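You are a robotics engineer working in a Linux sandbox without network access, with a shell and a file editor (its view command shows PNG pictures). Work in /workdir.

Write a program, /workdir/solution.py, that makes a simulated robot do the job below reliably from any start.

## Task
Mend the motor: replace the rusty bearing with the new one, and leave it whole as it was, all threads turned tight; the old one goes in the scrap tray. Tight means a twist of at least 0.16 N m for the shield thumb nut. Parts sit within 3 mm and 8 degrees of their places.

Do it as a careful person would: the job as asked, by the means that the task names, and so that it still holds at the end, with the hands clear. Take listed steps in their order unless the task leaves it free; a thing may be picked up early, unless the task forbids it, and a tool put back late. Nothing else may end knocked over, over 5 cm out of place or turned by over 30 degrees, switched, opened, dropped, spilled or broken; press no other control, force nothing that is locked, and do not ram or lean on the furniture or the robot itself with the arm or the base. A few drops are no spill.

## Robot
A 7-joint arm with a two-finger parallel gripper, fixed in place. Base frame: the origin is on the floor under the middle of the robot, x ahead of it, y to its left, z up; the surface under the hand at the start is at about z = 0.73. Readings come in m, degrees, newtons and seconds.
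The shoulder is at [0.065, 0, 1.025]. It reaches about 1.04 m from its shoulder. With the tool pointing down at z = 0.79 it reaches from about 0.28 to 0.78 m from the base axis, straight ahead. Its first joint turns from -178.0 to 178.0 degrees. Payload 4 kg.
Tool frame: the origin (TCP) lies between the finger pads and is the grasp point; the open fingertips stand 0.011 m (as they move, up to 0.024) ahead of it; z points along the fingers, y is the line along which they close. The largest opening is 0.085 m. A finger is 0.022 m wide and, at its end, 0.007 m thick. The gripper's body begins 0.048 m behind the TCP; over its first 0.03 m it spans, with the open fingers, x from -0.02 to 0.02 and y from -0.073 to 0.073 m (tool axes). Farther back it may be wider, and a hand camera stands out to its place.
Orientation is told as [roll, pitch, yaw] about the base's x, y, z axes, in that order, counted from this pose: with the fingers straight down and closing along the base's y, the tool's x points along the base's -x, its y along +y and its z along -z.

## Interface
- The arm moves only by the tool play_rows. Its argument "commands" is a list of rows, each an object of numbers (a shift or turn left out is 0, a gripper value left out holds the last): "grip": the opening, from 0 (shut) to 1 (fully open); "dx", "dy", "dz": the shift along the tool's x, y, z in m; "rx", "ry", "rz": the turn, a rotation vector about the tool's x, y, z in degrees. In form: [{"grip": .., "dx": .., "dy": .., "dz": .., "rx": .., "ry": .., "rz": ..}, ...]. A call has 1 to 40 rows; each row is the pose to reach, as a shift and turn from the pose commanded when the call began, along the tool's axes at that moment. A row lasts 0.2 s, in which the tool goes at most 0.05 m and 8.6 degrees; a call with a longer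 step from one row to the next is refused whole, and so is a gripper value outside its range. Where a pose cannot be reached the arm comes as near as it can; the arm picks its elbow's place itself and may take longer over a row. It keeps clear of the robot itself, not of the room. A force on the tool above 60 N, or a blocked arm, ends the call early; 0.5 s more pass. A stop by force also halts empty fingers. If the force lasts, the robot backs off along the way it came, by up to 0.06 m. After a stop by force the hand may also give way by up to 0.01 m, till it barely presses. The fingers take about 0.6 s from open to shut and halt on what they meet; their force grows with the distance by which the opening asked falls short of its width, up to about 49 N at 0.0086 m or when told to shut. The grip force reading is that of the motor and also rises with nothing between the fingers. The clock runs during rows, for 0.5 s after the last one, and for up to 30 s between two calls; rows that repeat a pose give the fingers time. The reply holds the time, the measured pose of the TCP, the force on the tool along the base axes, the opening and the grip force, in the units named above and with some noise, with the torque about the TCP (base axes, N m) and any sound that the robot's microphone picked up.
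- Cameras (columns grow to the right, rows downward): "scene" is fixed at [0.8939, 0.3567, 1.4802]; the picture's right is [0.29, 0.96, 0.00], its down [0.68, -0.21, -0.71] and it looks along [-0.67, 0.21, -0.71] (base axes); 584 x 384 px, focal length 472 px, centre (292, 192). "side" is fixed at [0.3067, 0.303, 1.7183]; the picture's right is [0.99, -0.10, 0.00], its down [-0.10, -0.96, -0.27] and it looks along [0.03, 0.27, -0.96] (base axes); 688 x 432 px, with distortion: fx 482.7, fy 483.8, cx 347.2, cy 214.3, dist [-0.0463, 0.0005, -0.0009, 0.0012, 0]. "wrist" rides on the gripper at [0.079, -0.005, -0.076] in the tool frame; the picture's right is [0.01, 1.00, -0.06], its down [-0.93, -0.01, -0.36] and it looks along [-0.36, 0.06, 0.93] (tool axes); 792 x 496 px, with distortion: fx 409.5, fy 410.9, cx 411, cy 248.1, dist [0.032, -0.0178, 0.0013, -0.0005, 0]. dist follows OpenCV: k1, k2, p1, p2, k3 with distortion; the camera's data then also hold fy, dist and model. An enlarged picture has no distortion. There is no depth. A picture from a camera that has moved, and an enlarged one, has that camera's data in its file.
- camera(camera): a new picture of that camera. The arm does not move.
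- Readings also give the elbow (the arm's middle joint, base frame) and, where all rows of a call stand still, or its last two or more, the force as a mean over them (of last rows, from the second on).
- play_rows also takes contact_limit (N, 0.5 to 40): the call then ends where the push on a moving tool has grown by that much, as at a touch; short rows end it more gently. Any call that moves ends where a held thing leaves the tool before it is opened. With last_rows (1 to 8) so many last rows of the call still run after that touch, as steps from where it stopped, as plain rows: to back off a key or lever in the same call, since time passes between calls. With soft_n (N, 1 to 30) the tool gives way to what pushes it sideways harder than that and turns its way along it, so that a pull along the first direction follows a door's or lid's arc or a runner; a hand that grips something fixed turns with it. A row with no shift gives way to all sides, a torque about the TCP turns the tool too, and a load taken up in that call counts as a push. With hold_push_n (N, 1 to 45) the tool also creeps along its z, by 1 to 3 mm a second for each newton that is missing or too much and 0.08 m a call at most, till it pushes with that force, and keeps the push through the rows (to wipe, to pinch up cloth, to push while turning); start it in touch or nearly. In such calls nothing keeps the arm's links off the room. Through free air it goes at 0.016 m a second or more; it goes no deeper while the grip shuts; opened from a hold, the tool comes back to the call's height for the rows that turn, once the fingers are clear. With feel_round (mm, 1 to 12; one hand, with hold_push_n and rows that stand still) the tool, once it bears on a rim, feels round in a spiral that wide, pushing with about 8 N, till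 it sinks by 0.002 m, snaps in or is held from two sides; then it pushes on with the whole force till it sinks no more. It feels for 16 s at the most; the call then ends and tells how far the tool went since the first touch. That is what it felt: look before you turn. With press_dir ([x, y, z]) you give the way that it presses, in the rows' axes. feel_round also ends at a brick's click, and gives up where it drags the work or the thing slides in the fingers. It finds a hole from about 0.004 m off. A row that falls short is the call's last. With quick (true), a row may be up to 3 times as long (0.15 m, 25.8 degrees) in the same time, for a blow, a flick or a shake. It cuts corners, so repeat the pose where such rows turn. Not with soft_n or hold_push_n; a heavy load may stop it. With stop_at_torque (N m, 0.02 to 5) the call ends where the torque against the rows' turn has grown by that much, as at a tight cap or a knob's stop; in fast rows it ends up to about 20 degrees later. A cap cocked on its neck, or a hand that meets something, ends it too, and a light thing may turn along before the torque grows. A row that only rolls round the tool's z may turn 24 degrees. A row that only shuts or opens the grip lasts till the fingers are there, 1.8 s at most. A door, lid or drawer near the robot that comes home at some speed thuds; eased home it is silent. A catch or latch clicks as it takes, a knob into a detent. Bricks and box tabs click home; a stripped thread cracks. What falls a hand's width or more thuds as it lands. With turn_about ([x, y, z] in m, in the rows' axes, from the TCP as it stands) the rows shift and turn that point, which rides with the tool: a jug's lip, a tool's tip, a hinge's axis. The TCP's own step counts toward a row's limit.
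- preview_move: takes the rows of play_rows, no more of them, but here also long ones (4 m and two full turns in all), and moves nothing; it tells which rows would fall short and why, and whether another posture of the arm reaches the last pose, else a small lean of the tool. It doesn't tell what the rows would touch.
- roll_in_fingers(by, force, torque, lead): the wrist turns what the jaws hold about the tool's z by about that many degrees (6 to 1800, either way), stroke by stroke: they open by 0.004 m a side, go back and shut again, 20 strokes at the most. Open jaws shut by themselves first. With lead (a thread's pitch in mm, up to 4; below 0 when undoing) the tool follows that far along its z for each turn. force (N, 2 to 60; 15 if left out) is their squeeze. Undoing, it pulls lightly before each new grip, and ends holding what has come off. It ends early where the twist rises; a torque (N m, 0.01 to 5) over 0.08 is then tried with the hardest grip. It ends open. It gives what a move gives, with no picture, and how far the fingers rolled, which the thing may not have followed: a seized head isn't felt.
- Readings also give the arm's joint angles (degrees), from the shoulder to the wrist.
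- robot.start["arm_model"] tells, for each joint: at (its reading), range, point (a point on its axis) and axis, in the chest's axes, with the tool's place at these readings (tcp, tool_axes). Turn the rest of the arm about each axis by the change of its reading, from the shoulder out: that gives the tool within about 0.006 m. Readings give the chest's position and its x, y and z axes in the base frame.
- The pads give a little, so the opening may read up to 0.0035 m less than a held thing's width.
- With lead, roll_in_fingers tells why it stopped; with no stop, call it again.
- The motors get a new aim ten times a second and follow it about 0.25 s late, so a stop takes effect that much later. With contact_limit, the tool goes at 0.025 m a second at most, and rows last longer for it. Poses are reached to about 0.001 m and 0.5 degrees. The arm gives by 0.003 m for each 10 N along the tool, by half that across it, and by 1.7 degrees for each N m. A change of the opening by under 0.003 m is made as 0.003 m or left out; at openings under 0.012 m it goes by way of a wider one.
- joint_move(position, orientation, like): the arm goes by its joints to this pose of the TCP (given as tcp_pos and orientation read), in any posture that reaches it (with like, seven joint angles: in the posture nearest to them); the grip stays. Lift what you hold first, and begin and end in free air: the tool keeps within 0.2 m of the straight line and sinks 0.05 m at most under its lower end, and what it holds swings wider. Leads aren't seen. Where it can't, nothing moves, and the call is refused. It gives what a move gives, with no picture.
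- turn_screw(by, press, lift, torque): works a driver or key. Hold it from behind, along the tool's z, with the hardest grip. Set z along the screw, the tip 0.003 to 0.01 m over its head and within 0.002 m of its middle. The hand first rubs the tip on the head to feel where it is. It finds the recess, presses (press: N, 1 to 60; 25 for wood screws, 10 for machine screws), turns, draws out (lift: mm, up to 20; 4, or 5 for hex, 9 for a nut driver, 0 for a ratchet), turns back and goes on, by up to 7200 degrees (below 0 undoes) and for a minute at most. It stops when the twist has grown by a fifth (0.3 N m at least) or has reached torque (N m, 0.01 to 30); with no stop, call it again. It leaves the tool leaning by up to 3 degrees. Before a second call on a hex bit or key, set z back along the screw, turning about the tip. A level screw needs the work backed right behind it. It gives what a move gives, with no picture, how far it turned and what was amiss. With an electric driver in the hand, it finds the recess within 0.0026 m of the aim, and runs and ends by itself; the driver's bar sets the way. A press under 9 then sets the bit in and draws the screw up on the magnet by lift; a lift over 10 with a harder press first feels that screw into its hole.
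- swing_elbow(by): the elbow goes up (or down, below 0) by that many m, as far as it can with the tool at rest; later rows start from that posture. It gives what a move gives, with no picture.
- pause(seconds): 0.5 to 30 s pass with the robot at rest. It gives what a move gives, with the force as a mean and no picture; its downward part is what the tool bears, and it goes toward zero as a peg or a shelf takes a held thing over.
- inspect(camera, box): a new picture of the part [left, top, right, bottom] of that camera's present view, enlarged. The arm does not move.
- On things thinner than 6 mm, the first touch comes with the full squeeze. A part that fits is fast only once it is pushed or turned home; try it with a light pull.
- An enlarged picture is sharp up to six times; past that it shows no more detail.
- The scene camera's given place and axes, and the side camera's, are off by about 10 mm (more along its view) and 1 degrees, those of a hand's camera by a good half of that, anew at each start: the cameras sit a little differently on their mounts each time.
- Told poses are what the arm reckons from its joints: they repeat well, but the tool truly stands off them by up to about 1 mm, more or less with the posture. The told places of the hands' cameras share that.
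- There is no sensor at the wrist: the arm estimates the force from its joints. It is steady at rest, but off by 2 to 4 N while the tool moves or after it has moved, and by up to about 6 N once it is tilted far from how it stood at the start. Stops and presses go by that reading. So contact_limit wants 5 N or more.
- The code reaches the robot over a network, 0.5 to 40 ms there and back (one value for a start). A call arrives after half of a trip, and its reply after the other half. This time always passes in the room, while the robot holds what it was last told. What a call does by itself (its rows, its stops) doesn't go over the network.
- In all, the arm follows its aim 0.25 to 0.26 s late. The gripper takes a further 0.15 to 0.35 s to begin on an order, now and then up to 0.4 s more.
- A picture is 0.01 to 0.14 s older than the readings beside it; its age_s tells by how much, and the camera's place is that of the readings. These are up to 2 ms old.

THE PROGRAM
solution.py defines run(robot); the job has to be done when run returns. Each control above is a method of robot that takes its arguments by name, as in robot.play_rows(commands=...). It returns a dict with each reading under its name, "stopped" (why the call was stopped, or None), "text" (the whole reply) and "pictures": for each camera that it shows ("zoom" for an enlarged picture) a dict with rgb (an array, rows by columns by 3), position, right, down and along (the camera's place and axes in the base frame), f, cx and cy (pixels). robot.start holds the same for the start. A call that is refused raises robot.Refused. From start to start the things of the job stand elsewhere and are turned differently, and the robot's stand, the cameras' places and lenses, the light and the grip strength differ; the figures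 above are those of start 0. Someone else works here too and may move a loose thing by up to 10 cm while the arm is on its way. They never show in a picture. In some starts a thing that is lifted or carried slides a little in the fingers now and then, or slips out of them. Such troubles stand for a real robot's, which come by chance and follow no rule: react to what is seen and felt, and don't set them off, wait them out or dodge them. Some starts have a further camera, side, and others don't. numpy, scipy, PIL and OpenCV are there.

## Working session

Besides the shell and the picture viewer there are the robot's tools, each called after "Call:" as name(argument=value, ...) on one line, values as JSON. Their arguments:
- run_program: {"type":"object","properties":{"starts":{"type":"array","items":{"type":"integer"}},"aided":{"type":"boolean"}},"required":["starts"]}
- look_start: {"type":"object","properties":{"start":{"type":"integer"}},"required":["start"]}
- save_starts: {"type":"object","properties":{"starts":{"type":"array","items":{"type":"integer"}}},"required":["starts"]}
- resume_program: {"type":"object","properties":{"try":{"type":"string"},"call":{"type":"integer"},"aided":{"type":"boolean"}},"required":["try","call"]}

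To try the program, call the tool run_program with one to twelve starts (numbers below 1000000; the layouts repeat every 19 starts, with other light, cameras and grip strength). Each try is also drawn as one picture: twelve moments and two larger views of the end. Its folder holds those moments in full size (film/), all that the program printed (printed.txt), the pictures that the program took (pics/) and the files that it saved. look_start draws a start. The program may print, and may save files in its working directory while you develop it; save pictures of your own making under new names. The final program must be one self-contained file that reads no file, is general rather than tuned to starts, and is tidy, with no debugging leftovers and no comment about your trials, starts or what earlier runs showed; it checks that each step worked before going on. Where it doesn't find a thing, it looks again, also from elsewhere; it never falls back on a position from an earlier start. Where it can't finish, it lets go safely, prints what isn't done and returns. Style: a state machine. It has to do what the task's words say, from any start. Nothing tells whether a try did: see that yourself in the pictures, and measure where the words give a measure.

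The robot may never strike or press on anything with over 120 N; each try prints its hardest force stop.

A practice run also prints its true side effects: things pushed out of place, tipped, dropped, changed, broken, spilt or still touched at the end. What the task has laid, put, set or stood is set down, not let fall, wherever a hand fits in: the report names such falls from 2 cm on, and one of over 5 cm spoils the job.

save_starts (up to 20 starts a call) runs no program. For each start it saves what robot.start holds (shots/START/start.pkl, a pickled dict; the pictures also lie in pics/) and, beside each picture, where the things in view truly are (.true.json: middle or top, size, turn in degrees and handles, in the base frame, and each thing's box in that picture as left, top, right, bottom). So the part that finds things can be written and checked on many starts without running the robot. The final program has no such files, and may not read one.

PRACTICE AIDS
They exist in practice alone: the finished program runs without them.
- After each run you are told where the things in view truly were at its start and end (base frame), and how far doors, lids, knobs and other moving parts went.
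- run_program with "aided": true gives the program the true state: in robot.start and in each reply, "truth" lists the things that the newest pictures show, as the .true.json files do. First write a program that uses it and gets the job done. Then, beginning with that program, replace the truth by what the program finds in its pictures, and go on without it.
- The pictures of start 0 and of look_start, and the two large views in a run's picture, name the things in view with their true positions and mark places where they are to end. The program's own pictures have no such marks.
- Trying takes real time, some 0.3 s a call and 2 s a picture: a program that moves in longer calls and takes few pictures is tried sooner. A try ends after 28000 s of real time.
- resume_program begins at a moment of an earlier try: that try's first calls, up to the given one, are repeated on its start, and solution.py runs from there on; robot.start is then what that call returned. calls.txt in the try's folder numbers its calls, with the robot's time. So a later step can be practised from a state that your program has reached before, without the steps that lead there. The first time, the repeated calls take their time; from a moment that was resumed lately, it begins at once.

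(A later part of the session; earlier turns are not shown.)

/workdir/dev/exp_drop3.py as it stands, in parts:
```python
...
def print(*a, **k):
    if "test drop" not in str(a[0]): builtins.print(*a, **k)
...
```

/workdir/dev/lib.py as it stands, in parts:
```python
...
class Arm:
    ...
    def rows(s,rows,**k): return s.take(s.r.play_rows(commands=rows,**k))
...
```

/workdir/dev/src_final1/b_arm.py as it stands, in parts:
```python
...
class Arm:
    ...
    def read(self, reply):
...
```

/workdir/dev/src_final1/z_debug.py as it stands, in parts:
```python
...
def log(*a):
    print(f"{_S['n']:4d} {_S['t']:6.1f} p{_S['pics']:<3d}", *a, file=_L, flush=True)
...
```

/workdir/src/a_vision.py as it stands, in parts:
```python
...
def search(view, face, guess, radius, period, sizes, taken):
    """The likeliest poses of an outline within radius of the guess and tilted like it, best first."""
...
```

Call:
run_program(starts=[312,313,314,315,316,317,318,319,320,321,322,323])

```text
start 312: the program ran to its end; ended at 1274 s after 761 calls; force stops 0; side effects: none; picture: runs/047_start312/film.png
truly, at the start (base frame, m): new bearing middle [0.431, 0.47, 0.748], turned 13.0 degrees; motor end shield middle [0.264, 0.528, 0.806], turned 13.0 degrees; motor fan middle [0.263, 0.534, 0.831], turned 13.0 degrees; shield thumb nut middle [0.209, 0.515, 0.809], turned 13.0 degrees; shield thumb nut middle [0.32, 0.541, 0.809], turned 13.0 degrees; shaft cap middle [0.264, 0.528, 0.86], turned 13.0 degrees; motor scrap top [0.545, 0.497, 0.747], turned 13.0 degrees; fan motor middle [0.264, 0.528, 0.802], turned 13.0 degrees; motor job board middle [0.267, 0.519, 0.738], turned 13.0 degrees; motor leaflet middle [0.136, 0.803, 0.865], turned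 6.0 degrees
truly, at the end (base frame, m): new bearing middle [0.264, 0.528, 0.805], turned 13.0 degrees; motor end shield middle [0.264, 0.529, 0.806], turned 13.0 degrees; motor fan middle [0.263, 0.535, 0.831], turned 14.0 degrees; shield thumb nut middle [0.208, 0.516, 0.809], turned -121.0 degrees; shield thumb nut middle [0.32, 0.541, 0.809], turned -124.0 degrees; shaft cap middle [0.264, 0.528, 0.86], turned 128.0 degrees; rusty bearing middle [0.547, 0.498, 0.752], turned 112.0 degrees; motor scrap top [0.545, 0.497, 0.747], turned 13.0 degrees; fan motor middle [0.264, 0.528, 0.802], turned 13.0 degrees; motor job board middle [0.267, 0.519, 0.738], turned 13.0 degrees; motor leaflet middle [0.136, 0.803, 0.865], turned 6.0 degrees; scrap tray middle [0.545, 0.497, 0.754], turned 13.0 degrees
The motor is mended.
sim 1273.9 real 2199 calls 761 pics 151

start 313: the program ran to its end; ended at 1284 s after 736 calls; force stops 0; side effects: none; picture: runs/047_start313/film.png
truly, at the start (base frame, m): new bearing middle [0.376, 0.551, 0.742], turned 4.0 degrees; motor end shield middle [0.213, 0.633, 0.807], turned 4.0 degrees; motor fan middle [0.212, 0.64, 0.835], turned 4.0 degrees; shaft cap middle [0.213, 0.633, 0.867], turned 4.0 degrees; motor scrap top [0.509, 0.567, 0.74], turned 102.0 degrees
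truly, at the end (base frame, m): new bearing middle [0.213, 0.633, 0.806], turned 4.0 degrees; motor end shield middle [0.213, 0.633, 0.807], turned 4.0 degrees; motor fan middle [0.213, 0.64, 0.835], turned 4.0 degrees; shield thumb nut middle [0.149, 0.628, 0.81], turned 146.0 degrees; shaft cap middle [0.213, 0.633, 0.867], turned -119.0 degrees; rusty bearing middle [0.511, 0.566, 0.746], turned 20.0 degrees; motor scrap top [0.509, 0.567, 0.74], turned 102.0 degrees; fan motor middle [0.213, 0.633, 0.803], turned 4.0 degrees; motor job board middle [0.214, 0.623, 0.731], turned 4.0 degrees; motor leaflet middle [0.242, 0.973, 0.857], turned 5.0 degrees; scrap tray middle [0.509, 0.567, 0.747], turned 102.0 degrees
The motor is mended.
sim 1283.6 real 2248 calls 736 pics 143

start 314: the program ran to its end; ended at 1452 s after 860 calls; force stops 0; side effects: none; picture: runs/047_start314/film.png
truly, at the start (base frame, m): new bearing middle [0.191, -0.61, 0.753], turned -105.0 degrees; motor end shield middle [0.321, -0.492, 0.812], turned -105.0 degrees; motor fan middle [0.327, -0.493, 0.837], turned -105.0 degrees; shield thumb nut middle [0.307, -0.547, 0.816], turned -153.0 degrees; shaft cap middle [0.321, -0.492, 0.866], turned -105.0 degrees; motor scrap top [0.162, -0.722, 0.752], turned -105.0 degrees; fan motor middle [0.321, -0.492, 0.808], turned -105.0 degrees
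truly, at the end (base frame, m): new bearing middle [0.321, -0.489, 0.811], turned -104.0 degrees; motor end shield middle [0.321, -0.488, 0.812], turned -104.0 degrees; motor fan middle [0.327, -0.49, 0.837], turned -104.0 degrees; shield thumb nut middle [0.335, -0.433, 0.815], turned 52.0 degrees; shield thumb nut middle [0.306, -0.545, 0.815], turned -95.0 degrees; shaft cap middle [0.321, -0.489, 0.866], turned -44.0 degrees; rusty bearing middle [0.161, -0.723, 0.757], turned -15.0 degrees; motor scrap top [0.162, -0.722, 0.752], turned -105.0 degrees; fan motor middle [0.321, -0.489, 0.808], turned -105.0 degrees; motor job board middle [0.312, -0.489, 0.743], turned -105.0 degrees; motor leaflet middle [0.62, -0.541, 0.87], turned -113.0 degrees; scrap tray middle [0.162, -0.722, 0.759], turned -105.0 degrees
The motor is mended.
sim 1452.4 real 2634 calls 860 pics 171

start 315: the program ran to its end; ended at 1253 s after 752 calls; force stops 0; side effects: none; picture: runs/047_start315/film.png
truly, at the start (base frame, m): new bearing middle [0.486, 0.473, 0.753], turned 10.0 degrees; motor end shield middle [0.323, 0.543, 0.814], turned 10.0 degrees; motor fan middle [0.321, 0.549, 0.84], turned 10.0 degrees; shield thumb nut middle [0.381, 0.553, 0.817], turned -142.0 degrees; shaft cap middle [0.323, 0.543, 0.869], turned 10.0 degrees; motor scrap top [0.601, 0.494, 0.752], turned 10.0 degrees
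truly, at the end (base frame, m): new bearing middle [0.323, 0.543, 0.813], turned 6.0 degrees; motor end shield middle [0.324, 0.544, 0.814], turned 10.0 degrees; motor fan middle [0.322, 0.55, 0.84], turned 12.0 degrees; shield thumb nut middle [0.265, 0.532, 0.817], turned 3.0 degrees; shield thumb nut middle [0.382, 0.554, 0.817], turned 91.0 degrees; shaft cap middle [0.323, 0.543, 0.869], turned 47.0 degrees; rusty bearing middle [0.601, 0.494, 0.757], turned 112.0 degrees; motor scrap top [0.601, 0.494, 0.752], turned 10.0 degrees; fan motor middle [0.323, 0.543, 0.81], turned 10.0 degrees; motor job board middle [0.325, 0.533, 0.743], turned 10.0 degrees; motor leaflet middle [0.2, 0.816, 0.87], turned 12.0 degrees; scrap tray middle [0.601, 0.494, 0.76], turned 10.0 degrees
The motor is mended.
sim 1252.7 real 2222 calls 752 pics 153

start 316: the program ran to its end; ended at 1299 s after 807 calls; force stops 1, the hardest at 60 N; side effects: none; picture: runs/047_start316/film.png
truly, at the start (base frame, m): new bearing middle [0.428, 0.496, 0.751], turned 7.0 degrees; motor end shield middle [0.258, 0.576, 0.813], turned 7.0 degrees; motor fan middle [0.257, 0.582, 0.839], turned 7.0 degrees; shield thumb nut middle [0.319, 0.583, 0.817], turned 59.0 degrees; shaft cap middle [0.258, 0.576, 0.87], turned 7.0 degrees; motor scrap top [0.562, 0.509, 0.75], turned -161.0 degrees; fan motor middle [0.258, 0.576, 0.809], turned 7.0 degrees; motor job board middle [0.259, 0.566, 0.74], turned 7.0 degrees; scrap tray middle [0.562, 0.509, 0.756], turned -161.0 degrees
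truly, at the end (base frame, m): new bearing middle [0.259, 0.577, 0.812], turned 8.0 degrees; motor end shield middle [0.26, 0.577, 0.813], turned 7.0 degrees; motor fan middle [0.259, 0.583, 0.839], turned 8.0 degrees; shield thumb nut middle [0.199, 0.569, 0.816], turned 178.0 degrees; shield thumb nut middle [0.32, 0.584, 0.816], turned 60.0 degrees; shaft cap middle [0.259, 0.577, 0.87], turned 33.0 degrees; rusty bearing middle [0.565, 0.51, 0.755], turned 108.0 degrees; motor scrap top [0.563, 0.51, 0.75], turned -161.0 degrees; fan motor middle [0.259, 0.577, 0.809], turned 7.0 degrees; motor job board middle [0.26, 0.567, 0.74], turned 7.0 degrees; motor leaflet middle [0.295, 0.913, 0.867], turned 5.0 degrees; scrap tray middle [0.563, 0.51, 0.756], turned -161.0 degrees
The motor is mended.
sim 1298.8 real 2287 calls 807 pics 149

start 317: the program ran to its end; ended at 1174 s after 663 calls; force stops 0; side effects: none; picture: runs/047_start317/film.png
truly, at the start (base frame, m): new bearing middle [0.553, 0.295, 0.748], turned -15.0 degrees; motor end shield middle [0.428, 0.431, 0.813], turned -15.0 degrees; motor fan middle [0.43, 0.437, 0.841], turned -15.0 degrees; shield thumb nut middle [0.367, 0.447, 0.816], turned -15.0 degrees; shaft cap middle [0.428, 0.431, 0.872], turned -15.0 degrees; motor scrap top [0.671, 0.265, 0.747], turned -15.0 degrees
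truly, at the end (base frame, m): new bearing middle [0.429, 0.431, 0.812], turned -15.0 degrees; motor end shield middle [0.429, 0.432, 0.813], turned -15.0 degrees; motor fan middle [0.431, 0.438, 0.841], turned -15.0 degrees; shield thumb nut middle [0.367, 0.447, 0.816], turned 112.0 degrees; shaft cap middle [0.429, 0.431, 0.872], turned 93.0 degrees; rusty bearing middle [0.673, 0.265, 0.752], turned 75.0 degrees; motor scrap top [0.671, 0.265, 0.747], turned -15.0 degrees; fan motor middle [0.429, 0.431, 0.809], turned -15.0 degrees; motor job board middle [0.426, 0.421, 0.737], turned -15.0 degrees; motor leaflet middle [0.606, 0.722, 0.864], turned -22.0 degrees; scrap tray middle [0.671, 0.265, 0.754], turned -15.0 degrees
The motor is mended.
sim 1173.5 real 2107 calls 663 pics 130

start 318: the program ran to its end; ended at 1335 s after 801 calls; force stops 0; side effects: none; picture: runs/047_start318/film.png
truly, at the start (base frame, m): new bearing middle [0.323, 0.554, 0.736], turned 10.0 degrees; motor end shield middle [0.151, 0.619, 0.793], turned 10.0 degrees; motor fan middle [0.149, 0.625, 0.817], turned 10.0 degrees; shaft cap middle [0.151, 0.619, 0.845], turned 10.0 degrees; motor scrap top [0.442, 0.564, 0.736], turned -169.0 degrees; scrap tray middle [0.442, 0.564, 0.743], turned -169.0 degrees
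truly, at the end (base frame, m): new bearing middle [0.151, 0.617, 0.792], turned -40.0 degrees; motor end shield middle [0.15, 0.617, 0.793], turned 9.0 degrees; motor fan middle [0.15, 0.623, 0.817], turned 8.0 degrees; shield thumb nut middle [0.095, 0.608, 0.796], turned -92.0 degrees; shaft cap middle [0.151, 0.617, 0.845], turned -2.0 degrees; rusty bearing middle [0.442, 0.566, 0.741], turned 101.0 degrees; motor scrap top [0.442, 0.565, 0.736], turned -169.0 degrees; fan motor middle [0.151, 0.617, 0.789], turned 9.0 degrees; motor job board middle [0.152, 0.61, 0.726], turned 10.0 degrees; motor leaflet middle [0.013, 0.869, 0.853], turned 12.0 degrees; scrap tray middle [0.442, 0.565, 0.743], turned -169.0 degrees
The motor is mended.
sim 1334.8 real 2336 calls 801 pics 165

start 319: the program ran to its end; ended at 1259 s after 745 calls; force stops 0; side effects: none; picture: runs/047_start319/film.png
truly, at the start (base frame, m): new bearing middle [0.52, 0.39, 0.754], turned 3.0 degrees; motor end shield middle [0.363, 0.476, 0.813], turned 3.0 degrees; motor fan middle [0.362, 0.482, 0.838], turned 3.0 degrees; shield thumb nut middle [0.421, 0.479, 0.816], turned 92.0 degrees; shaft cap middle [0.363, 0.476, 0.867], turned 3.0 degrees; motor scrap top [0.638, 0.397, 0.753], turned 3.0 degrees
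truly, at the end (base frame, m): new bearing middle [0.364, 0.475, 0.812], turned 3.0 degrees; motor end shield middle [0.364, 0.475, 0.813], turned 3.0 degrees; motor fan middle [0.363, 0.482, 0.838], turned 3.0 degrees; shield thumb nut middle [0.305, 0.472, 0.816], turned -169.0 degrees; shield thumb nut middle [0.421, 0.478, 0.816], turned 52.0 degrees; shaft cap middle [0.363, 0.475, 0.867], turned 50.0 degrees; rusty bearing middle [0.639, 0.397, 0.758], turned 94.0 degrees; motor scrap top [0.638, 0.398, 0.753], turned 3.0 degrees; fan motor middle [0.363, 0.475, 0.809], turned 3.0 degrees; motor job board middle [0.363, 0.467, 0.743], turned 3.0 degrees; motor leaflet middle [0.387, 0.762, 0.87], turned 2.0 degrees; scrap tray middle [0.638, 0.398, 0.76], turned 3.0 degrees
The motor is mended.
sim 1259.1 real 2265 calls 745 pics 142

start 320: the program ran to its end; ended at 1537 s after 918 calls; force stops 0; side effects: none; picture: runs/047_start320/film.png
truly, at the start (base frame, m): new bearing middle [0.462, 0.351, 0.75], turned -4.0 degrees; motor end shield middle [0.312, 0.455, 0.812], turned -4.0 degrees; motor fan middle [0.313, 0.461, 0.838], turned -4.0 degrees; shield thumb nut middle [0.373, 0.45, 0.815], turned -4.0 degrees; shaft cap middle [0.312, 0.455, 0.869], turned -4.0 degrees; motor scrap top [0.583, 0.342, 0.748], turned 176.0 degrees; fan motor middle [0.312, 0.455, 0.808], turned -4.0 degrees; motor job board middle [0.311, 0.445, 0.739], turned -4.0 degrees; motor leaflet middle [0.315, 0.747, 0.865], turned -3.0 degrees
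truly, at the end (base frame, m): new bearing middle [0.313, 0.455, 0.811], turned -4.0 degrees; motor end shield middle [0.313, 0.456, 0.812], turned -4.0 degrees; motor fan middle [0.313, 0.462, 0.838], turned -4.0 degrees; shield thumb nut middle [0.252, 0.459, 0.815], turned 8.0 degrees; shield thumb nut middle [0.373, 0.451, 0.815], turned 84.0 degrees; shaft cap middle [0.312, 0.455, 0.869], turned 102.0 degrees; rusty bearing middle [0.586, 0.343, 0.753], turned 84.0 degrees; motor scrap top [0.583, 0.342, 0.748], turned 176.0 degrees; fan motor middle [0.312, 0.455, 0.808], turned -4.0 degrees; motor job board middle [0.311, 0.446, 0.739], turned -4.0 degrees; motor leaflet middle [0.315, 0.747, 0.865], turned -3.0 degrees; scrap tray middle [0.583, 0.342, 0.755], turned 176.0 degrees
FETCH, second nut: stopped in row 6: the held thing left the tool; the commanded pose is now the measured one
MOUNT, fan: it has slid in the fingers
The motor is mended.
sim 1536.8 real 2724 calls 918 pics 185

start 321: the program ran to its end; ended at 1269 s after 746 calls; force stops 0; side effects: none; picture: runs/047_start321/film.png
truly, at the start (base frame, m): new bearing middle [0.492, 0.391, 0.749], turned 4.0 degrees; motor end shield middle [0.332, 0.478, 0.812], turned 4.0 degrees; motor fan middle [0.331, 0.485, 0.839], turned 4.0 degrees; shield thumb nut middle [0.393, 0.483, 0.816], turned -52.0 degrees; shaft cap middle [0.332, 0.478, 0.869], turned 4.0 degrees; motor scrap top [0.611, 0.4, 0.748], turned 4.0 degrees; fan motor middle [0.332, 0.478, 0.808], turned 4.0 degrees
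truly, at the end (base frame, m): new bearing middle [0.331, 0.478, 0.811], turned 48.0 degrees; motor end shield middle [0.33, 0.477, 0.812], turned 4.0 degrees; motor fan middle [0.33, 0.484, 0.839], turned 6.0 degrees; shield thumb nut middle [0.269, 0.473, 0.815], turned -43.0 degrees; shield thumb nut middle [0.392, 0.482, 0.815], turned -60.0 degrees; shaft cap middle [0.331, 0.477, 0.869], turned 120.0 degrees; rusty bearing middle [0.611, 0.4, 0.753], turned 94.0 degrees; motor scrap top [0.611, 0.399, 0.748], turned 4.0 degrees; fan motor middle [0.331, 0.477, 0.808], turned 4.0 degrees; motor job board middle [0.332, 0.468, 0.738], turned 4.0 degrees; scrap tray middle [0.611, 0.399, 0.756], turned 4.0 degrees; motor leaflet middle [0.428, 0.823, 0.865], turned 4.0 degrees
The motor is mended.
sim 1269.2 real 2263 calls 746 pics 141

start 322: the program ran to its end; ended at 1386 s after 827 calls; force stops 0; side effects: none; picture: runs/047_start322/film.png
truly, at the start (base frame, m): new bearing middle [0.286, -0.502, 0.739], turned -97.0 degrees; motor end shield middle [0.398, -0.359, 0.796], turned -97.0 degrees; motor fan middle [0.404, -0.36, 0.82], turned -97.0 degrees; shield thumb nut middle [0.392, -0.414, 0.798], turned -97.0 degrees; shaft cap middle [0.398, -0.359, 0.848], turned -97.0 degrees; motor scrap top [0.272, -0.622, 0.738], turned -97.0 degrees
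truly, at the end (base frame, m): new bearing middle [0.398, -0.359, 0.795], turned -85.0 degrees; motor end shield middle [0.399, -0.359, 0.796], turned -97.0 degrees; motor fan middle [0.405, -0.36, 0.82], turned -97.0 degrees; shield thumb nut middle [0.405, -0.304, 0.798], turned -90.0 degrees; shield thumb nut middle [0.391, -0.414, 0.798], turned -97.0 degrees; shaft cap middle [0.398, -0.359, 0.848], turned -57.0 degrees; rusty bearing middle [0.273, -0.624, 0.743], turned -7.0 degrees; motor scrap top [0.272, -0.622, 0.738], turned -97.0 degrees; fan motor middle [0.398, -0.359, 0.792], turned -97.0 degrees; motor job board middle [0.389, -0.358, 0.729], turned -97.0 degrees; motor leaflet middle [0.696, -0.443, 0.856], turned -102.0 degrees; scrap tray middle [0.272, -0.622, 0.745], turned -97.0 degrees
The motor is mended.
sim 1385.9 real 2407 calls 827 pics 170

start 323: the program ran to its end; ended at 1319 s after 766 calls; force stops 0; side effects: none; picture: runs/047_start323/film.png
truly, at the start (base frame, m): new bearing middle [0.418, 0.512, 0.747], turned 9.0 degrees; motor end shield middle [0.254, 0.585, 0.806], turned 9.0 degrees; motor fan middle [0.253, 0.592, 0.831], turned 9.0 degrees; shield thumb nut middle [0.311, 0.595, 0.809], turned -115.0 degrees; shaft cap middle [0.254, 0.585, 0.859], turned 9.0 degrees; motor scrap top [0.533, 0.531, 0.746], turned 9.0 degrees; fan motor middle [0.254, 0.585, 0.802], turned 9.0 degrees; motor job board middle [0.256, 0.576, 0.736], turned 9.0 degrees
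truly, at the end (base frame, m): new bearing middle [0.255, 0.586, 0.805], turned 9.0 degrees; motor end shield middle [0.255, 0.586, 0.806], turned 9.0 degrees; motor fan middle [0.254, 0.592, 0.831], turned 9.0 degrees; shield thumb nut middle [0.198, 0.576, 0.808], turned -165.0 degrees; shield thumb nut middle [0.312, 0.595, 0.808], turned -44.0 degrees; shaft cap middle [0.255, 0.585, 0.859], turned 37.0 degrees; rusty bearing middle [0.536, 0.531, 0.751], turned 99.0 degrees; motor scrap top [0.534, 0.531, 0.746], turned 9.0 degrees; fan motor middle [0.255, 0.585, 0.802], turned 9.0 degrees; motor job board middle [0.256, 0.576, 0.736], turned 9.0 degrees; scrap tray middle [0.534, 0.531, 0.753], turned 9.0 degrees; motor leaflet middle [0.227, 0.923, 0.863], turned -2.0 degrees
The motor is mended.
sim 1318.8 real 2356 calls 766 pics 147
```

```bash
cd /workdir && cp -r src dev/src_run047 && cat > dev/rolls2.py <<'E'
import pickle,sys,glob,re
for f in sorted(sum((glob.glob(f'/workdir/runs/{a}*/rec.pkl') for a in sys.argv[1:]),[])):
    R=pickle.load(open(f,'rb')); s=''; t=0
    for n,k,r in R:
        if n=='roll_in_fingers' and not isinstance(r,str):
            if r['t']-t>90: s+=' |'
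            t=r['t']; s+=' '+('s' if k['by']<30 else 'L')+(f"T{r['fingers rolled']:.0f}" if r['stopped'] and 'asked' in r['stopped'] else (r['stopped'] or ''))
    L=open(f.replace('rec.pkl','log.txt')).read()
    print(f.split('/')[-2][-3:],s,'  feel',' '.join(re.findall(r'feel_for ([-\d.]+)',L)))
E
python3 dev/rolls2.py 047; grep -n "force" runs/047_start316/log.txt | cut -c1-200; grep -n -B8 -A4 "force" runs/047_start316/log.txt | cut -c1-150 | head -30
```

```text
312  | s L L L L L L LT60 sT1 | s L L L L L LT29 sT7   feel 0.66 0.43 5.66 2.16 0.66 5.86 1.66 0.46 0.51 1.20
313  | s L L L LT31 sT1 | s L L L LT38 sT1   feel 0.63 0.65 7.64 1.74 0.64 7.64 1.44 0.54 0.44 1.00
314  | s L L L L L L L LT53 s s s sT0 | s L L L L L L L LT31 sT13   feel 0.67 0.40 5.91 2.01 0.41 5.91 2.21 0.41 0.42 1.00
315  | s L L L L L LT21 sT1 | s L L L L L LT27 sT6   feel 0.61 0.46 5.81 2.01 0.61 5.91 1.91 0.81 0.55 1.10
316  | s L L L L L LT27 sT1 | s L L L L L LT23 sT1   feel 0.67 0.89 5.69 2.09 0.69 5.69 2.19 0.59 0.65 1.30
317  | s L L LT10 sT0 | s L LT72 sT0   feel 0.91 0.66 7.86 1.36 0.86 7.86 1.36 0.86 0.48 0.90
318  | s L L L L L L LT42 sT1 | s L L L L L L L L LT8 sT1   feel 0.96 0.75 6.42 2.12 0.42 6.32 2.32 0.52 0.75 1.30
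319  | s L L L L L LT41 sT9 | s L L L L L LT37 sT1   feel 0.49 0.47 6.07 1.97 0.67 6.17 1.97 0.77 0.36 1.40
320  | s L L L L L L L LT10 sT14 | s L L L L L L L LT1 sT1   feel -0.01 0.01 7.31 1.81 0.31 7.41 1.71 0.31 -0.15 -0.40
321  | s L L L L LT11 sT14 | s L L L L LT2 sT1   feel 0.57 0.41 6.78 1.68 0.38 6.88 1.58 0.48 0.29 0.90
322  | s L L L L L L L L LT11 sT1 | s L L L L L L L LT60 sT13   feel 0.22 0.44 6.91 2.11 0.41 7.01 2.01 0.51 0.48 1.10
323  | s L L L L L L L LT11 sT1 | s L L L L L LT60 sT14   feel 1.38 0.41 7.01 2.31 0.61 7.21 2.01 0.51 0.45 1.30
23:  35   33.9 p15      . play_ 38 258.6,575.6,901.4 o 0.0,-0.1,-173.4 F -0.5,2.5,0.1 w 13.3 0.5 j3 24 stopped in row 19: the force on the tool chan  
56:  67   70.3 p23      . play_ 11 399.8,548.7,774.3 o -0.1,25.1,-83.7 F -0.8,2.6,0.9 w 22.0 30.2 j3 -17 stopped in row 6: the force on the tool chang  
95: 105  115.8 p30      . play_ 11 98.4,447.9,801.3 o 0.0,0.0,-173.6 F -1.4,0.9,-0.4 w 38.5 29.0 j3 12 stopped in row 7: the force on the tool chang  
140: 151  257.3 p39      . play_ 11 390.1,623.7,774.4 o -0.1,0.0,-173.3 F -1.8,0.5,1.0 w 21.6 29.8 j3 -10 stopped in row 6: the force on the tool chang  
188: 200  400.1 p48      . play_ 11 374.9,471.6,774.3 o 0.1,-0.1,-173.1 F -0.5,-0.2,-1.1 w 22.0 30.2 j3 -2 stopped in row 6: the force on the tool chang  
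228: 239  445.2 p55      . play_ 11 54.9,620.0,775.2 o -0.1,0.1,-173.4 F 0.0,1.5,-1.9 w 43.6 29.7 j3 -1 stopped in row 7: the force on the tool chang  
265: 277  500.0 p63      . play_ 11 564.4,509.0,773.3 o -0.2,-0.1,-71.8 F -0.1,2.2,0.1 w 32.4 29.9 j3 -10 stopped in row 7: the force on the tool chang  
295: 309  533.6 p73      . play_ 11 258.5,576.0,890.7 o 0.1,0.1,-173.5 F 1.4,3.7,0.4 w 32.4 29.7 j3 1 stopped in row 9: the force on the tool chang  
314: 327  567.1 p73      . play_ 12 258.5,575.4,841.0 o 0.0,-0.1,-173.3 F -1.9,0.2,0.0 w 19.1 0.0 j3 0 stopped in row 8: the force on the tool chang  
335: 347  587.4 p73      . play_ 2 258.1,575.4,839.7 o -0.8,0.5,-173.3 F -0.8,-1.9,4.4 w 29.9 0.9 j3 1 stopped in row 2: the force on the tool passe  
388: 400  647.4 p80      . play_ 11 259.7,576.4,831.9 o 0.0,0.0,-173.5 F -0.5,1.8,-0.1 w 43.6 29.6 j3 1 stopped in row 7: the force on the tool chang  
395: 406  653.9 p80      . play_ 12 259.5,576.6,847.2 o 0.0,0.0,-173.5 F -0.7,1.1,-1.0 w 23.0 0.1 j3 1 stopped in row 8: the force on the tool chang  
423: 435  687.0 p89      . play_ 11 199.0,569.5,845.9 o 0.1,-0.1,-113.2 F 0.0,0.0,1.8 w 21.6 29.8 j3 -13 stopped in row 5: the force on the tool chang  
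426: 438  690.0 p89      . play_ 11 198.9,569.6,846.1 o 0.1,-0.1,-113.2 F -0.5,1.9,0.9 w 21.6 29.6 j3 -13 stopped in row 5: the force on the tool chang  
429: 441  692.8 p89      . play_ 11 199.2,570.3,847.0 o 0.1,-0.2,-113.2 F 1.2,0.1,0.0 w 21.6 29.4 j3 -13 stopped in row 4: the force on the tool chang  
432: 444  695.8 p89      . play_ 11 199.0,569.7,846.5 o 0.1,-0.2,-113.2 F -0.1,1.6,0.9 w 21.6 29.8 j3 -13 stopped in row 5: the force on the tool chang  
435: 447  698.8 p89      . play_ 11 198.9,569.5,845.9 o 0.1,-0.2,-113.2 F -0.8,2.5,-0.1 w 21.6 29.6 j3 -13 stopped in row 5: the force on the tool chang  
438: 450  702.5 p89      . play_ 11 198.5,569.2,838.9 o 0.0,-0.1,-113.1 F -1.9,1.3,-0.7 w 21.6 29.4 j3 -13 stopped in row 9: the force on the tool chang  
446: 457  710.5 p89      . play_ 11 199.0,569.3,853.2 o -0.2,-0.2,-173.3 F -1.3,1.9,0.6 w 13.7 0.0 j3 2 stopped in row 4: the force on the tool chang  
461: 471  776.3 p89      . play_ 11 199.1,570.0,849.6 o 0.0,0.0,-173.3 F -0.8,1.0,0.0 w 13.3 0.2 j3 0 stopped in row 7: the force on the tool chang  
548: 565  932.5 p105     . play_ 11 198.5,569.3,848.2 o 0.0,-0.1,-173.4 F 0.0,-1.4,-0.4 w 14.0 0.1 j3 4 stopped in row 7: the force on the tool chang  
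577: 595  964.5 p114     . play_ 11 319.7,583.2,845.9 o -0.1,0.1,-113.4 F -0.3,2.2,0.6 w 21.6 29.6 j3 -9 stopped in row 5: the force on the tool chang  
580: 598  967.4 p114     . play_ 11 320.7,583.3,846.7 o -0.1,0.1,-113.4 F -1.3,3.0,0.5 w 21.6 29.4 j3 -9 stopped in row 4: the force on the tool chang  
583: 601  970.5 p114     . play_ 11 319.5,583.5,845.8 o -0.1,0.1,-113.4 F -0.1,1.9,-0.9 w 21.6 30.2 j3 -9 stopped in row 6: the force on the tool chang  
586: 604  973.4 p114     . play_ 11 319.3,583.6,845.6 o -0.1,0.1,-113.4 F -1.1,0.0,-1.7 w 21.6 30.1 j3 -9 stopped in row 5: the force on the tool chang  
589: 607  976.9 p114     . play_ 11 319.3,583.3,838.6 o -0.1,0.1,-113.4 F -1.3,1.8,1.9 w 21.6 29.7 j3 -9 stopped in row 8: the force on the tool chang  
597: 614  985.1 p114     . play_ 11 319.8,583.9,853.2 o 0.0,-0.2,-173.3 F -0.3,0.3,0.7 w 13.7 0.3 j3 4 stopped in row 5: the force on the tool chang  
612: 628 1052.8 p114     . play_ 11 320.3,583.9,849.7 o -0.1,-0.1,-173.1 F 0.6,2.5,3.0 w 13.3 0.3 j3 -4 stopped in row 6: the force on the tool chang  
699: 722 1207.1 p130     . play_ 11 320.8,583.9,848.1 o 0.0,0.0,-173.3 F 0.4,1.4,0.3 w 14.0 0.1 j3 3 stopped in row 8: the force on the tool chang  
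727: 749 1237.6 p137     . play_ 11 259.6,576.5,871.9 o 0.1,0.0,-173.1 F -1.4,-0.3,0.5 w 38.5 29.7 j3 2 stopped in row 6: the force on the tool chang  
734: 755 1244.1 p137     . play_ 12 260.4,577.3,885.7 o 0.1,0.0,-173.1 F 1.4,2.7,1.4 w 20.9 0.1 j3 2 stopped in row 8: the force on the tool chang  
761: 783 1274.1 p146     . play_ 11 259.5,576.5,888.3 o 0.1,0.0,-172.2 F -0.5,0.6,1.6 w 22.0 30.1 j3 2 stopped in row 8: the force on the tool chang  
768: 789 1280.8 p146     . play_ 12 259.6,576.0,902.7 o 0.0,0.0,-172.2 F -2.1,1.5,2.0 w 13.3 0.1 j3 2 stopped in row 8: the force on the tool chang  
15-  21   20.1 p9       . play_ 12 260.8,656.6,999.6 o -3.7,1.2,-179.4 F 0.4,2.9,-1.5 w 85.3 0.0 j3 26   
16-  22   21.1 p9       . pause 0 260.3,656.7,1000.0 o -3.8,1.2,-179.3 F 0.3,3.1,-2.0 w 85.3 0.1 j3 26   
17-  25   23.0 p11      . play_ 5 261.8,506.9,960.2 o -0.4,-0.1,-179.2 F -2.0,1.1,0.6 w 85.3 0.0 j3 28   
18-  26   24.0 p11      . pause 0 262.5,507.2,960.0 o -0.2,-0.1,-179.2 F -0.7,1.3,-0.3 w 85.3 0.0 j3 28   
19-  29   25.3 p13      . play_ 3 261.6,576.7,935.0 o 0.0,-0.1,-179.2 F 0.0,2.5,-0.3 w 85.3 0.1 j3 26   
20-  30   26.3 p13      . pause 0 261.3,576.9,935.1 o -0.2,-0.1,-179.2 F -0.5,3.2,-0.5 w 85.3 0.0 j3 26   
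21-  33   28.9 p15      . play_ 1 261.3,576.9,935.1 o -0.2,-0.1,-179.2 F -0.4,3.3,-0.7 w 13.3 0.0 j3 26   
22-  34   29.6 p15      . play_ 1 258.2,575.6,930.2 o -0.1,-0.1,-173.3 F -2.0,3.2,0.4 w 13.3 0.0 j3 24   
23:  35   33.9 p15      . play_ 38 258.6,575.6,901.4 o 0.0,-0.1,-173.4 F -0.5,2.5,0.1 w 13.3 0.5 j3 24 stopped in row 19: the force on the tool chan  
24-  36   34.6 p15      . play_ 1 258.9,575.2,929.5 o -0.1,-0.1,-173.4 F 0.3,-0.8,-2.0 w 13.3 0.0 j3 24   
25-  36   34.6 p15    calibrate (258.5,575.5,745.2|6.5|1.0168|0.0,0.0) err -2.7,-0.9,-4.2,-2.2,5.5,-0.0 twist 0.2 true []
26-  36   34.6 p15  STATE choose  43
27-  36   34.6 p15  STATE survey cap 43
--
48-  59   61.4 p21      . play_ 2 254.6,566.2,906.8 o 0.0,24.9,-109.1 F -1.1,3.0,-1.1 w 22.0 29.9 j3 5   
49-  60   62.1 p21      . play_ 1 254.5,565.7,933.0 o 0.0,24.9,-109.1 F 1.4,2.9,0.9 w 22.0 29.9 j3 5   
50-  60   62.1 p21  STATE park cap 81
51-  61   63.6 p21      . play_ 5 399.5,549.3,932.6 o -0.2,25.1,-83.6 F -1.0,3.2,-1.1 w 22.0 30.5 j3 -14   
52-  62   64.7 p21      . play_ 3 399.3,548.2,833.7 o 0.0,25.2,-83.7 F 1.0,1.3,0.6 w 22.0 29.8 j3 -16   
53-  63   65.7 p21      . pause 0 399.2,548.5,833.0 o -0.1,25.1,-83.7 F 1.1,1.1,0.2 w 22.0 30.0 j3 -16   
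54-  65   65.7 p23    measure_hold foot -2.0,-0.0,30.0  true True []
55-  66   68.5 p23      . play_ 11 399.6,548.6,779.2 o -0.1,25.1,-83.7 F -2.7,2.9,-0.5 w 22.0 29.8 j3 -17   
56:  67   70.3 p23      . play_ 11 399.8,548.7,774.3 o -0.1,25.1,-83.7 F -0.8,2.6,0.9 w 22.0 30.2 j3 -17 stopped in row 6: the force on the tool chang
57-  68   71.4 p23      . play_ 1 399.8,548.6,774.2 o -0.1,25.1,-83.7 F -0.6,3.0,0.2 w 33.8 0.1 j3 -17   
58-  69   72.5 p23      . play_ 3 399.6,548.4,844.3 o -0.1,25.0,-83.7 F -0.7,1.3,-1.9 w 33.8 0.2 j3 -16   
59-  70   73.5 p23      . pause 0 399.4,548.4,844.7 o -0.1,25.1,-83.7 F -1.3,3.0,-0.9 w 33.8 0.1 j3 -16   
60-  71   73.5 p24  STATE choose cap 102
--
87-  98  105.0 p29      . play_ 2 257.6,575.5,929.7 o 0.0,0.0,-173.6 F 0.4,3.9,-0.3 w 38.5 30.0 j3 15   
88-  99  106.4 p29      . play_ 1 258.3,575.7,957.4 o 0.0,0.0,-173.6 F -1.2,2.4,-0.1 w 38.5 30.2 j3 15   
```

View /workdir/runs/047_start320/film.png

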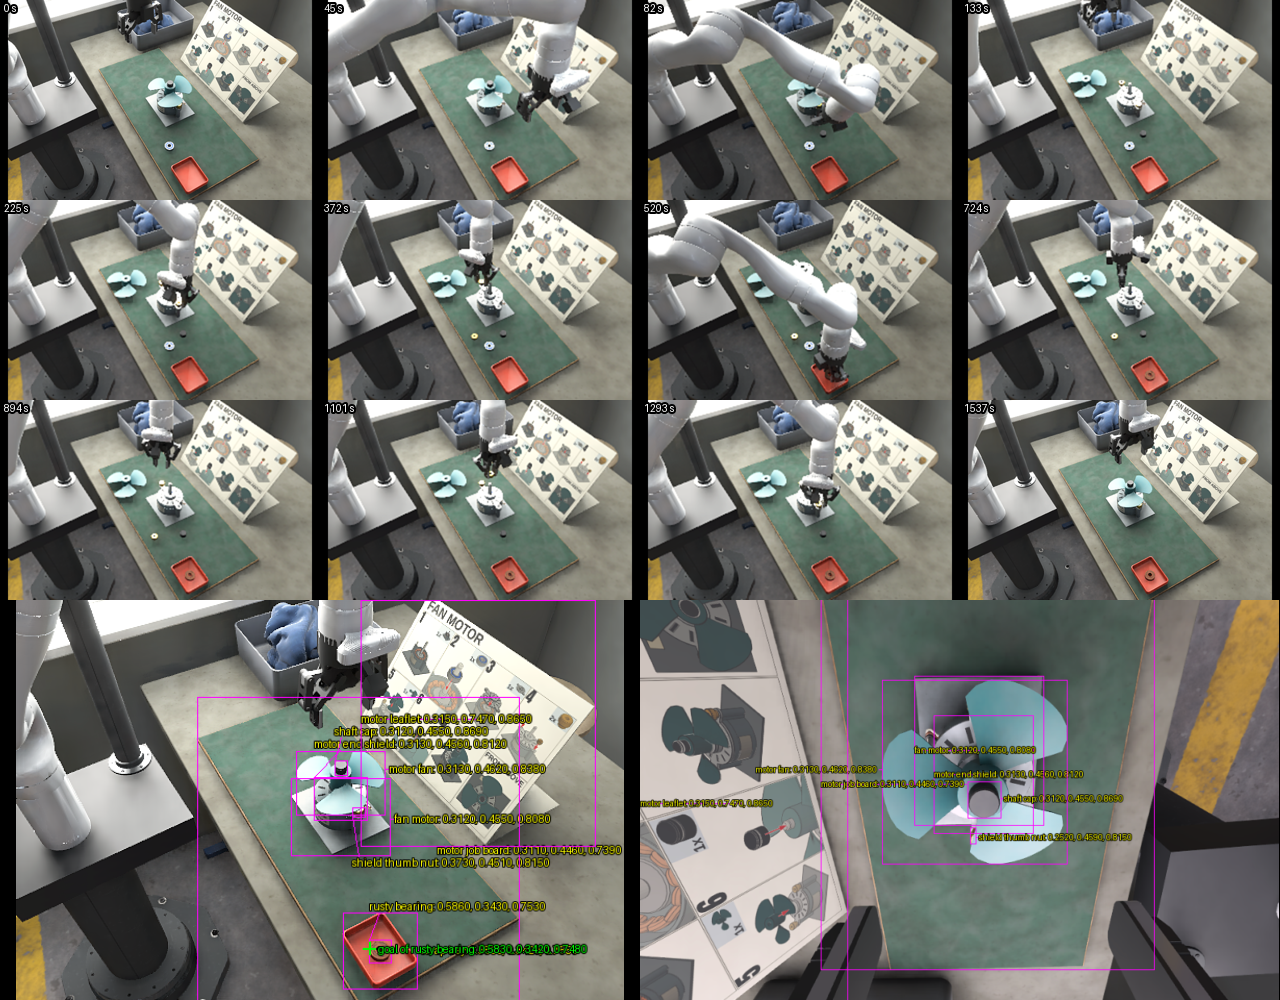

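```bash
cd /workdir && sed -n 312,339p runs/047_start316/log.txt | cut -c1-150; python3 - <<'E'
import glob,re,numpy as np
for f in sorted(glob.glob('/workdir/runs/047*/log.txt')+glob.glob('/workdir/runs/031*/log.txt')):
    st=None; rows={}
    for l in open(f):
        m=re.search(r'STATE (\w+) (.*) \d+$',l)
        if m: st=(m[1],m[2])
        m=re.search(r' F ([-\d.,]+) w ([\d.]+)',l)
        if m and st in(('secure','new bearing'),('secure','cap')): rows.setdefault(st[1],[]).append((*eval(m[1]),float(m[2])))
    print(f.split('/')[-2],*[f"{k}: n {len(v)} Fmax {np.array(v)[:,2].max():.0f} w {v[3][3]:.1f}->{v[-3][3]:.1f};" for k,v in rows.items()])
E
```

```text
 325  564.3 p73      . play_ 1 258.6,575.5,848.2 o 0.0,-0.1,-173.3 F 0.1,0.7,-1.7 w 19.1 0.1 j3 0   
 326  565.0 p73      . joint 0 258.6,575.5,848.2 o 0.0,-0.1,-173.3 F 0.1,0.8,-1.8 w 19.1 0.0 j3 0   
 327  567.1 p73      . play_ 12 258.5,575.4,841.0 o 0.0,-0.1,-173.3 F -1.9,0.2,0.0 w 19.1 0.0 j3 0 stopped in row 8: the force on the tool chang  
 327  567.1 p73    feel_for 0.67
 328  568.0 p73      . play_ 2 258.5,575.7,840.9 o -0.1,-0.1,-173.3 F -2.1,-0.7,4.4 w 19.4 0.4 j3 0   
 329  568.9 p73      . play_ 2 258.5,575.8,840.9 o -0.1,-0.1,-173.3 F -3.9,-2.8,10.2 w 19.4 0.7 j3 0   
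 330  569.9 p73      . play_ 2 258.5,575.8,840.7 o -0.3,0.0,-173.3 F -2.9,-2.8,14.2 w 20.2 1.4 j3 0   
 331  570.8 p73      . play_ 2 258.7,576.1,840.7 o -0.3,0.0,-173.3 F -4.5,-4.5,19.8 w 20.2 2.3 j3 0   
 332  571.7 p73      . play_ 2 258.6,576.0,840.6 o -0.3,0.1,-173.3 F -3.5,-4.5,23.8 w 20.2 1.8 j3 1   
 333  572.6 p73      . play_ 2 258.6,576.2,840.6 o -0.2,0.1,-173.3 F -4.2,-6.2,29.4 w 20.5 3.4 j3 1   
 334  573.5 p73      . play_ 2 258.6,576.2,840.6 o -0.3,0.2,-173.3 F -4.2,-6.1,33.5 w 20.5 2.9 j3 1   
 335  575.2 p73      . play_ 2 258.4,576.7,840.3 o -0.6,0.2,-173.3 F -4.0,-3.4,38.0 w 22.7 11.1 j3 0   
 336  576.2 p73      . play_ 2 258.2,575.2,841.1 o -0.5,0.2,-173.3 F -0.3,-0.5,3.2 w 15.1 0.8 j3 1 stopped in row 1: the held thing left the too  
 337  577.2 p73      . play_ 2 258.1,576.8,841.0 o -0.6,0.2,-173.3 F -0.4,-0.1,8.7 w 19.4 0.9 j3 0   
 338  578.1 p73      . play_ 2 258.1,576.9,841.0 o -0.7,0.3,-173.3 F -0.6,-0.8,14.2 w 19.4 1.4 j3 1   
 339  579.0 p73      . play_ 2 258.1,577.0,840.9 o -0.7,0.3,-173.3 F -1.1,-1.9,18.5 w 20.2 1.3 j3 1   
 340  579.9 p73      . play_ 2 258.1,577.2,840.8 o -0.6,0.3,-173.3 F -1.7,-3.9,24.1 w 20.2 3.0 j3 1   
 341  580.8 p73      . play_ 2 258.1,577.3,840.8 o -0.6,0.3,-173.3 F -3.3,-5.2,28.6 w 20.5 3.6 j3 1   
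 342  581.8 p73      . play_ 2 258.1,577.3,840.8 o -0.7,0.4,-173.3 F -3.5,-5.6,33.9 w 20.5 4.0 j3 1   
 343  582.7 p73      . play_ 2 258.1,577.3,840.8 o -0.8,0.5,-173.3 F -3.4,-5.3,37.8 w 20.5 4.2 j3 1   
 344  583.6 p73      . play_ 2 258.1,577.3,840.7 o -0.9,0.5,-173.3 F -4.1,-7.3,43.3 w 20.5 3.8 j3 1   
 345  584.5 p73      . play_ 2 258.1,577.3,840.7 o -1.0,0.6,-173.3 F -4.1,-7.1,47.3 w 20.9 4.3 j3 1   
 346  586.1 p73      . play_ 2 258.0,577.2,840.0 o -1.2,0.8,-173.3 F -5.8,-7.7,49.7 w 26.3 7.5 j3 1   
 347  587.4 p73      . play_ 2 258.1,575.4,839.7 o -0.8,0.5,-173.3 F -0.8,-1.9,4.4 w 29.9 0.9 j3 1 stopped in row 2: the force on the tool passe  
 348  588.8 p73      . play_ 2 259.4,576.4,840.9 o -1.1,0.6,-173.4 F -2.4,-1.1,8.4 w 20.5 1.7 j3 1   
 349  589.7 p73      . play_ 2 259.4,576.5,840.8 o -1.1,0.6,-173.4 F -3.2,-2.4,12.5 w 20.5 2.0 j3 1   
 350  590.6 p73      . play_ 2 259.3,576.7,840.7 o -1.1,0.6,-173.4 F -3.7,-3.7,17.0 w 20.9 3.0 j3 1   
 351  592.1 p73      . play_ 2 259.2,575.0,841.0 o -0.9,0.6,-173.3 F -2.7,-8.1,22.7 w 17.3 7.2 j3 1   
031_start212 new bearing: n 18 Fmax 56 w 20.0->17.6; cap: n 14 Fmax 35 w 13.2->14.0;
031_start213 new bearing: n 16 Fmax 54 w 20.3->18.9; cap: n 10 Fmax 18 w 14.0->14.0;
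031_start214 new bearing: n 17 Fmax 54 w 18.7->19.5; cap: n 13 Fmax 31 w 13.2->13.2;
031_start215 new bearing: n 19 Fmax 53 w 19.5->20.5; cap: n 12 Fmax 20 w 13.6->13.9;
031_start216 new bearing: n 18 Fmax 56 w 18.4->17.5; cap: n 9 Fmax 11 w 13.2->13.2;
031_start217 new bearing: n 17 Fmax 53 w 18.0->18.9; cap: n 9 Fmax 10 w 12.1->12.1;
031_start218 new bearing: n 19 Fmax 54 w 21.2->19.1; cap: n 14 Fmax 28 w 14.4->0.0;
031_start219 new bearing: n 17 Fmax 54 w 19.1->19.7; cap: n 14 Fmax 39 w 12.8->12.8;
031_start220 new bearing: n 18 Fmax 55 w 19.2->20.0; cap: n 14 Fmax 34 w 12.7->13.5;
031_start221 new bearing: n 19 Fmax 56 w 19.1->19.9; cap: n 10 Fmax 14 w 13.3->13.3;
031_start222 new bearing: n 17 Fmax 49 w 20.4->21.1; cap: n 11 Fmax 19 w 14.4->14.8;
031_start223 new bearing: n 18 Fmax 51 w 17.5->18.9; cap: n 13 Fmax 25 w 11.9->12.7;
047_start312 new bearing: n 17 Fmax 55 w 18.4->16.3; cap: n 14 Fmax 33 w 12.4->24.5;
047_start313 new bearing: n 37 Fmax 56 w 20.8->21.2; cap: n 12 Fmax 21 w 14.0->14.8;
047_start314 new bearing: n 17 Fmax 52 w 18.5->19.5; cap: n 14 Fmax 35 w 12.8->13.7;
047_start315 new bearing: n 18 Fmax 52 w 19.1->18.7; cap: n 11 Fmax 17 w 13.3->13.3;
047_start316 new bearing: n 52 Fmax 50 w 19.1->20.2; cap: n 13 Fmax 28 w 13.3->14.0;
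047_start317 new bearing: n 17 Fmax 55 w 20.3->21.3; cap: n 9 Fmax 11 w 14.3->14.3;
047_start318 new bearing: n 18 Fmax 52 w 17.9->18.9; cap: n 14 Fmax 33 w 12.0->12.4;
047_start319 new bearing: n 17 Fmax 52 w 18.7->19.5; cap: n 13 Fmax 31 w 12.9->13.7;
047_start320 new bearing: n 16 Fmax 54 w 19.2->20.4; cap: n 7 Fmax 1 w 13.6->13.6;
047_start321 new bearing: n 17 Fmax 54 w 19.5->20.5; cap: n 15 Fmax 43 w 13.9->14.3;
047_start322 new bearing: n 16 Fmax 54 w 17.5->17.9; cap: n 14 Fmax 42 w 12.5->12.9;
047_start323 new bearing: n 18 Fmax 52 w 18.3->19.2; cap: n 10 Fmax 14 w 12.5->12.7;
```

```bash
cd /workdir && grep -n -B9 -A5 "tool passe" runs/030_start207/log.txt | cut -c1-170; grep -l "tool passe" runs/*/log.txt | tr '\n' ' '; echo; cat runs/0{25,30,31,40,47}_*/printed.txt | grep -v "^sim\|mended" | sed 's/in row [0-9]*//' | cut -c1-110 | sort | uniq -c | sort -rn
```

```text
95- 108  110.6 p33      . play_ 2 332.0,478.4,920.6 o -0.1,0.3,-175.5 F -1.0,-0.4,-1.9 w 39.2 41.5 j3 4   
96- 109  111.5 p33      . play_ 2 331.9,478.0,928.7 o -0.1,0.3,-175.5 F -0.5,-0.5,-2.0 w 39.2 41.4 j3 4   
97- 110  112.5 p33      . play_ 1 332.3,478.3,959.1 o 0.1,0.1,-175.5 F -1.1,-0.3,-1.0 w 39.2 41.5 j3 4   
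98- 110  112.5 p33  STATE park fan 153
99- 111  115.0 p33      . play_ 6 164.2,354.8,958.2 o 0.1,0.1,-175.5 F -1.5,-1.3,-1.7 w 39.2 41.1 j3 0   
100- 112  116.2 p33      . play_ 3 164.2,354.3,858.8 o 0.1,0.1,-175.5 F -0.9,-1.0,-1.7 w 39.2 41.8 j3 0   
101- 113  117.3 p33      . pause 0 164.2,354.5,859.2 o 0.1,0.1,-175.5 F -0.8,-0.8,-1.5 w 39.2 41.9 j3 0   
102- 114  117.3 p34    measure_hold foot -0.3,0.0,55.7  true True []
103- 115  120.1 p34      . play_ 11 163.9,354.3,810.1 o 0.1,0.1,-175.4 F -1.8,-0.8,0.4 w 44.1 0.0 j3 0 stopped in row 11: the force on the tool pass  
104: 115  120.1 p34  SETBACK park stopped in row 11: the force on the tool passed its limit at 95 N (the readings are from after the stop); the commanded pose is now the 
105- 115  120.1 p34  STATE recover fan 166
106- 116  122.0 p34      . play_ 1 163.2,354.1,810.7 o 0.1,0.1,-175.4 F -1.1,0.0,0.4 w 39.2 0.5 j3 0   
107- 117  123.7 p34      . play_ 5 163.7,353.7,958.9 o 0.1,0.1,-175.4 F -1.5,0.2,-1.1 w 39.2 0.0 j3 -0   
108- 117  123.7 p34  STATE park fan 171
109- 118  124.8 p34      . play_ 3 163.3,354.1,859.2 o -0.2,0.0,-175.9 F -0.5,0.4,-0.4 w 39.2 0.1 j3 -1   
runs/017_start6/log.txt runs/030_start207/log.txt runs/047_start316/log.txt 
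      6 FETCH, first nut: it is not to be seen
      4 SECURE, second nut: it does not come tight
      3 PARK, cap: it does not come to stand
      2 SECURE, first nut: the fingers met something on their way down
      2 SECURE, first nut: it does not come tight
      2 MOUNT, shield: it has slid in the fingers
      2 MOUNT, fan: it has slid in the fingers
      2 MOUNT, cap: it has slid in the fingers
      2 FETCH, second nut: stopped : the held thing left the tool; the commanded pose is now the measured one
      2 FETCH, first nut: it is not in the fingers
      2 FETCH, fan: stopped : the held thing left the tool; the commanded pose is now the measured one
      2 DISCARD, rusty bearing: stopped : the held thing left the tool; the commanded pose is now the measured one
      1 TAKE_OFF, second nut: stopped : the held thing left the tool; the commanded pose is now the measured one
      1 SECURE, cap: stopped : the held thing left the tool; the commanded pose is now the measured one
      1 PARK, shield: stopped : the held thing left the tool; the commanded pose is now the measured one
      1 PARK, first nut: stopped : the held thing left the tool; the commanded pose is now the measured one
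      1 PARK, fan: stopped : the held thing left the tool; the commanded pose is now the measured one
      1 PARK, fan: stopped : the force on the tool passed its limit at 95 N (the readings are from after the stop); th
      1 Not done: the first nut is not in place; the second nut is not in place; the fan is not in place; the cap is n
      1 MOUNT, new bearing: it does not go on
      1 MOUNT, first nut: the motor is not to be seen
      1 MOUNT, first nut: stopped : the held thing left the tool; the commanded pose is now the measured one
      1 MOUNT, cap: it does not go on
      1 FETCH, shield: stopped : the held thing left the tool; the commanded pose is now the measured one
      1 FETCH, new bearing: the fingers met something on their way down
```

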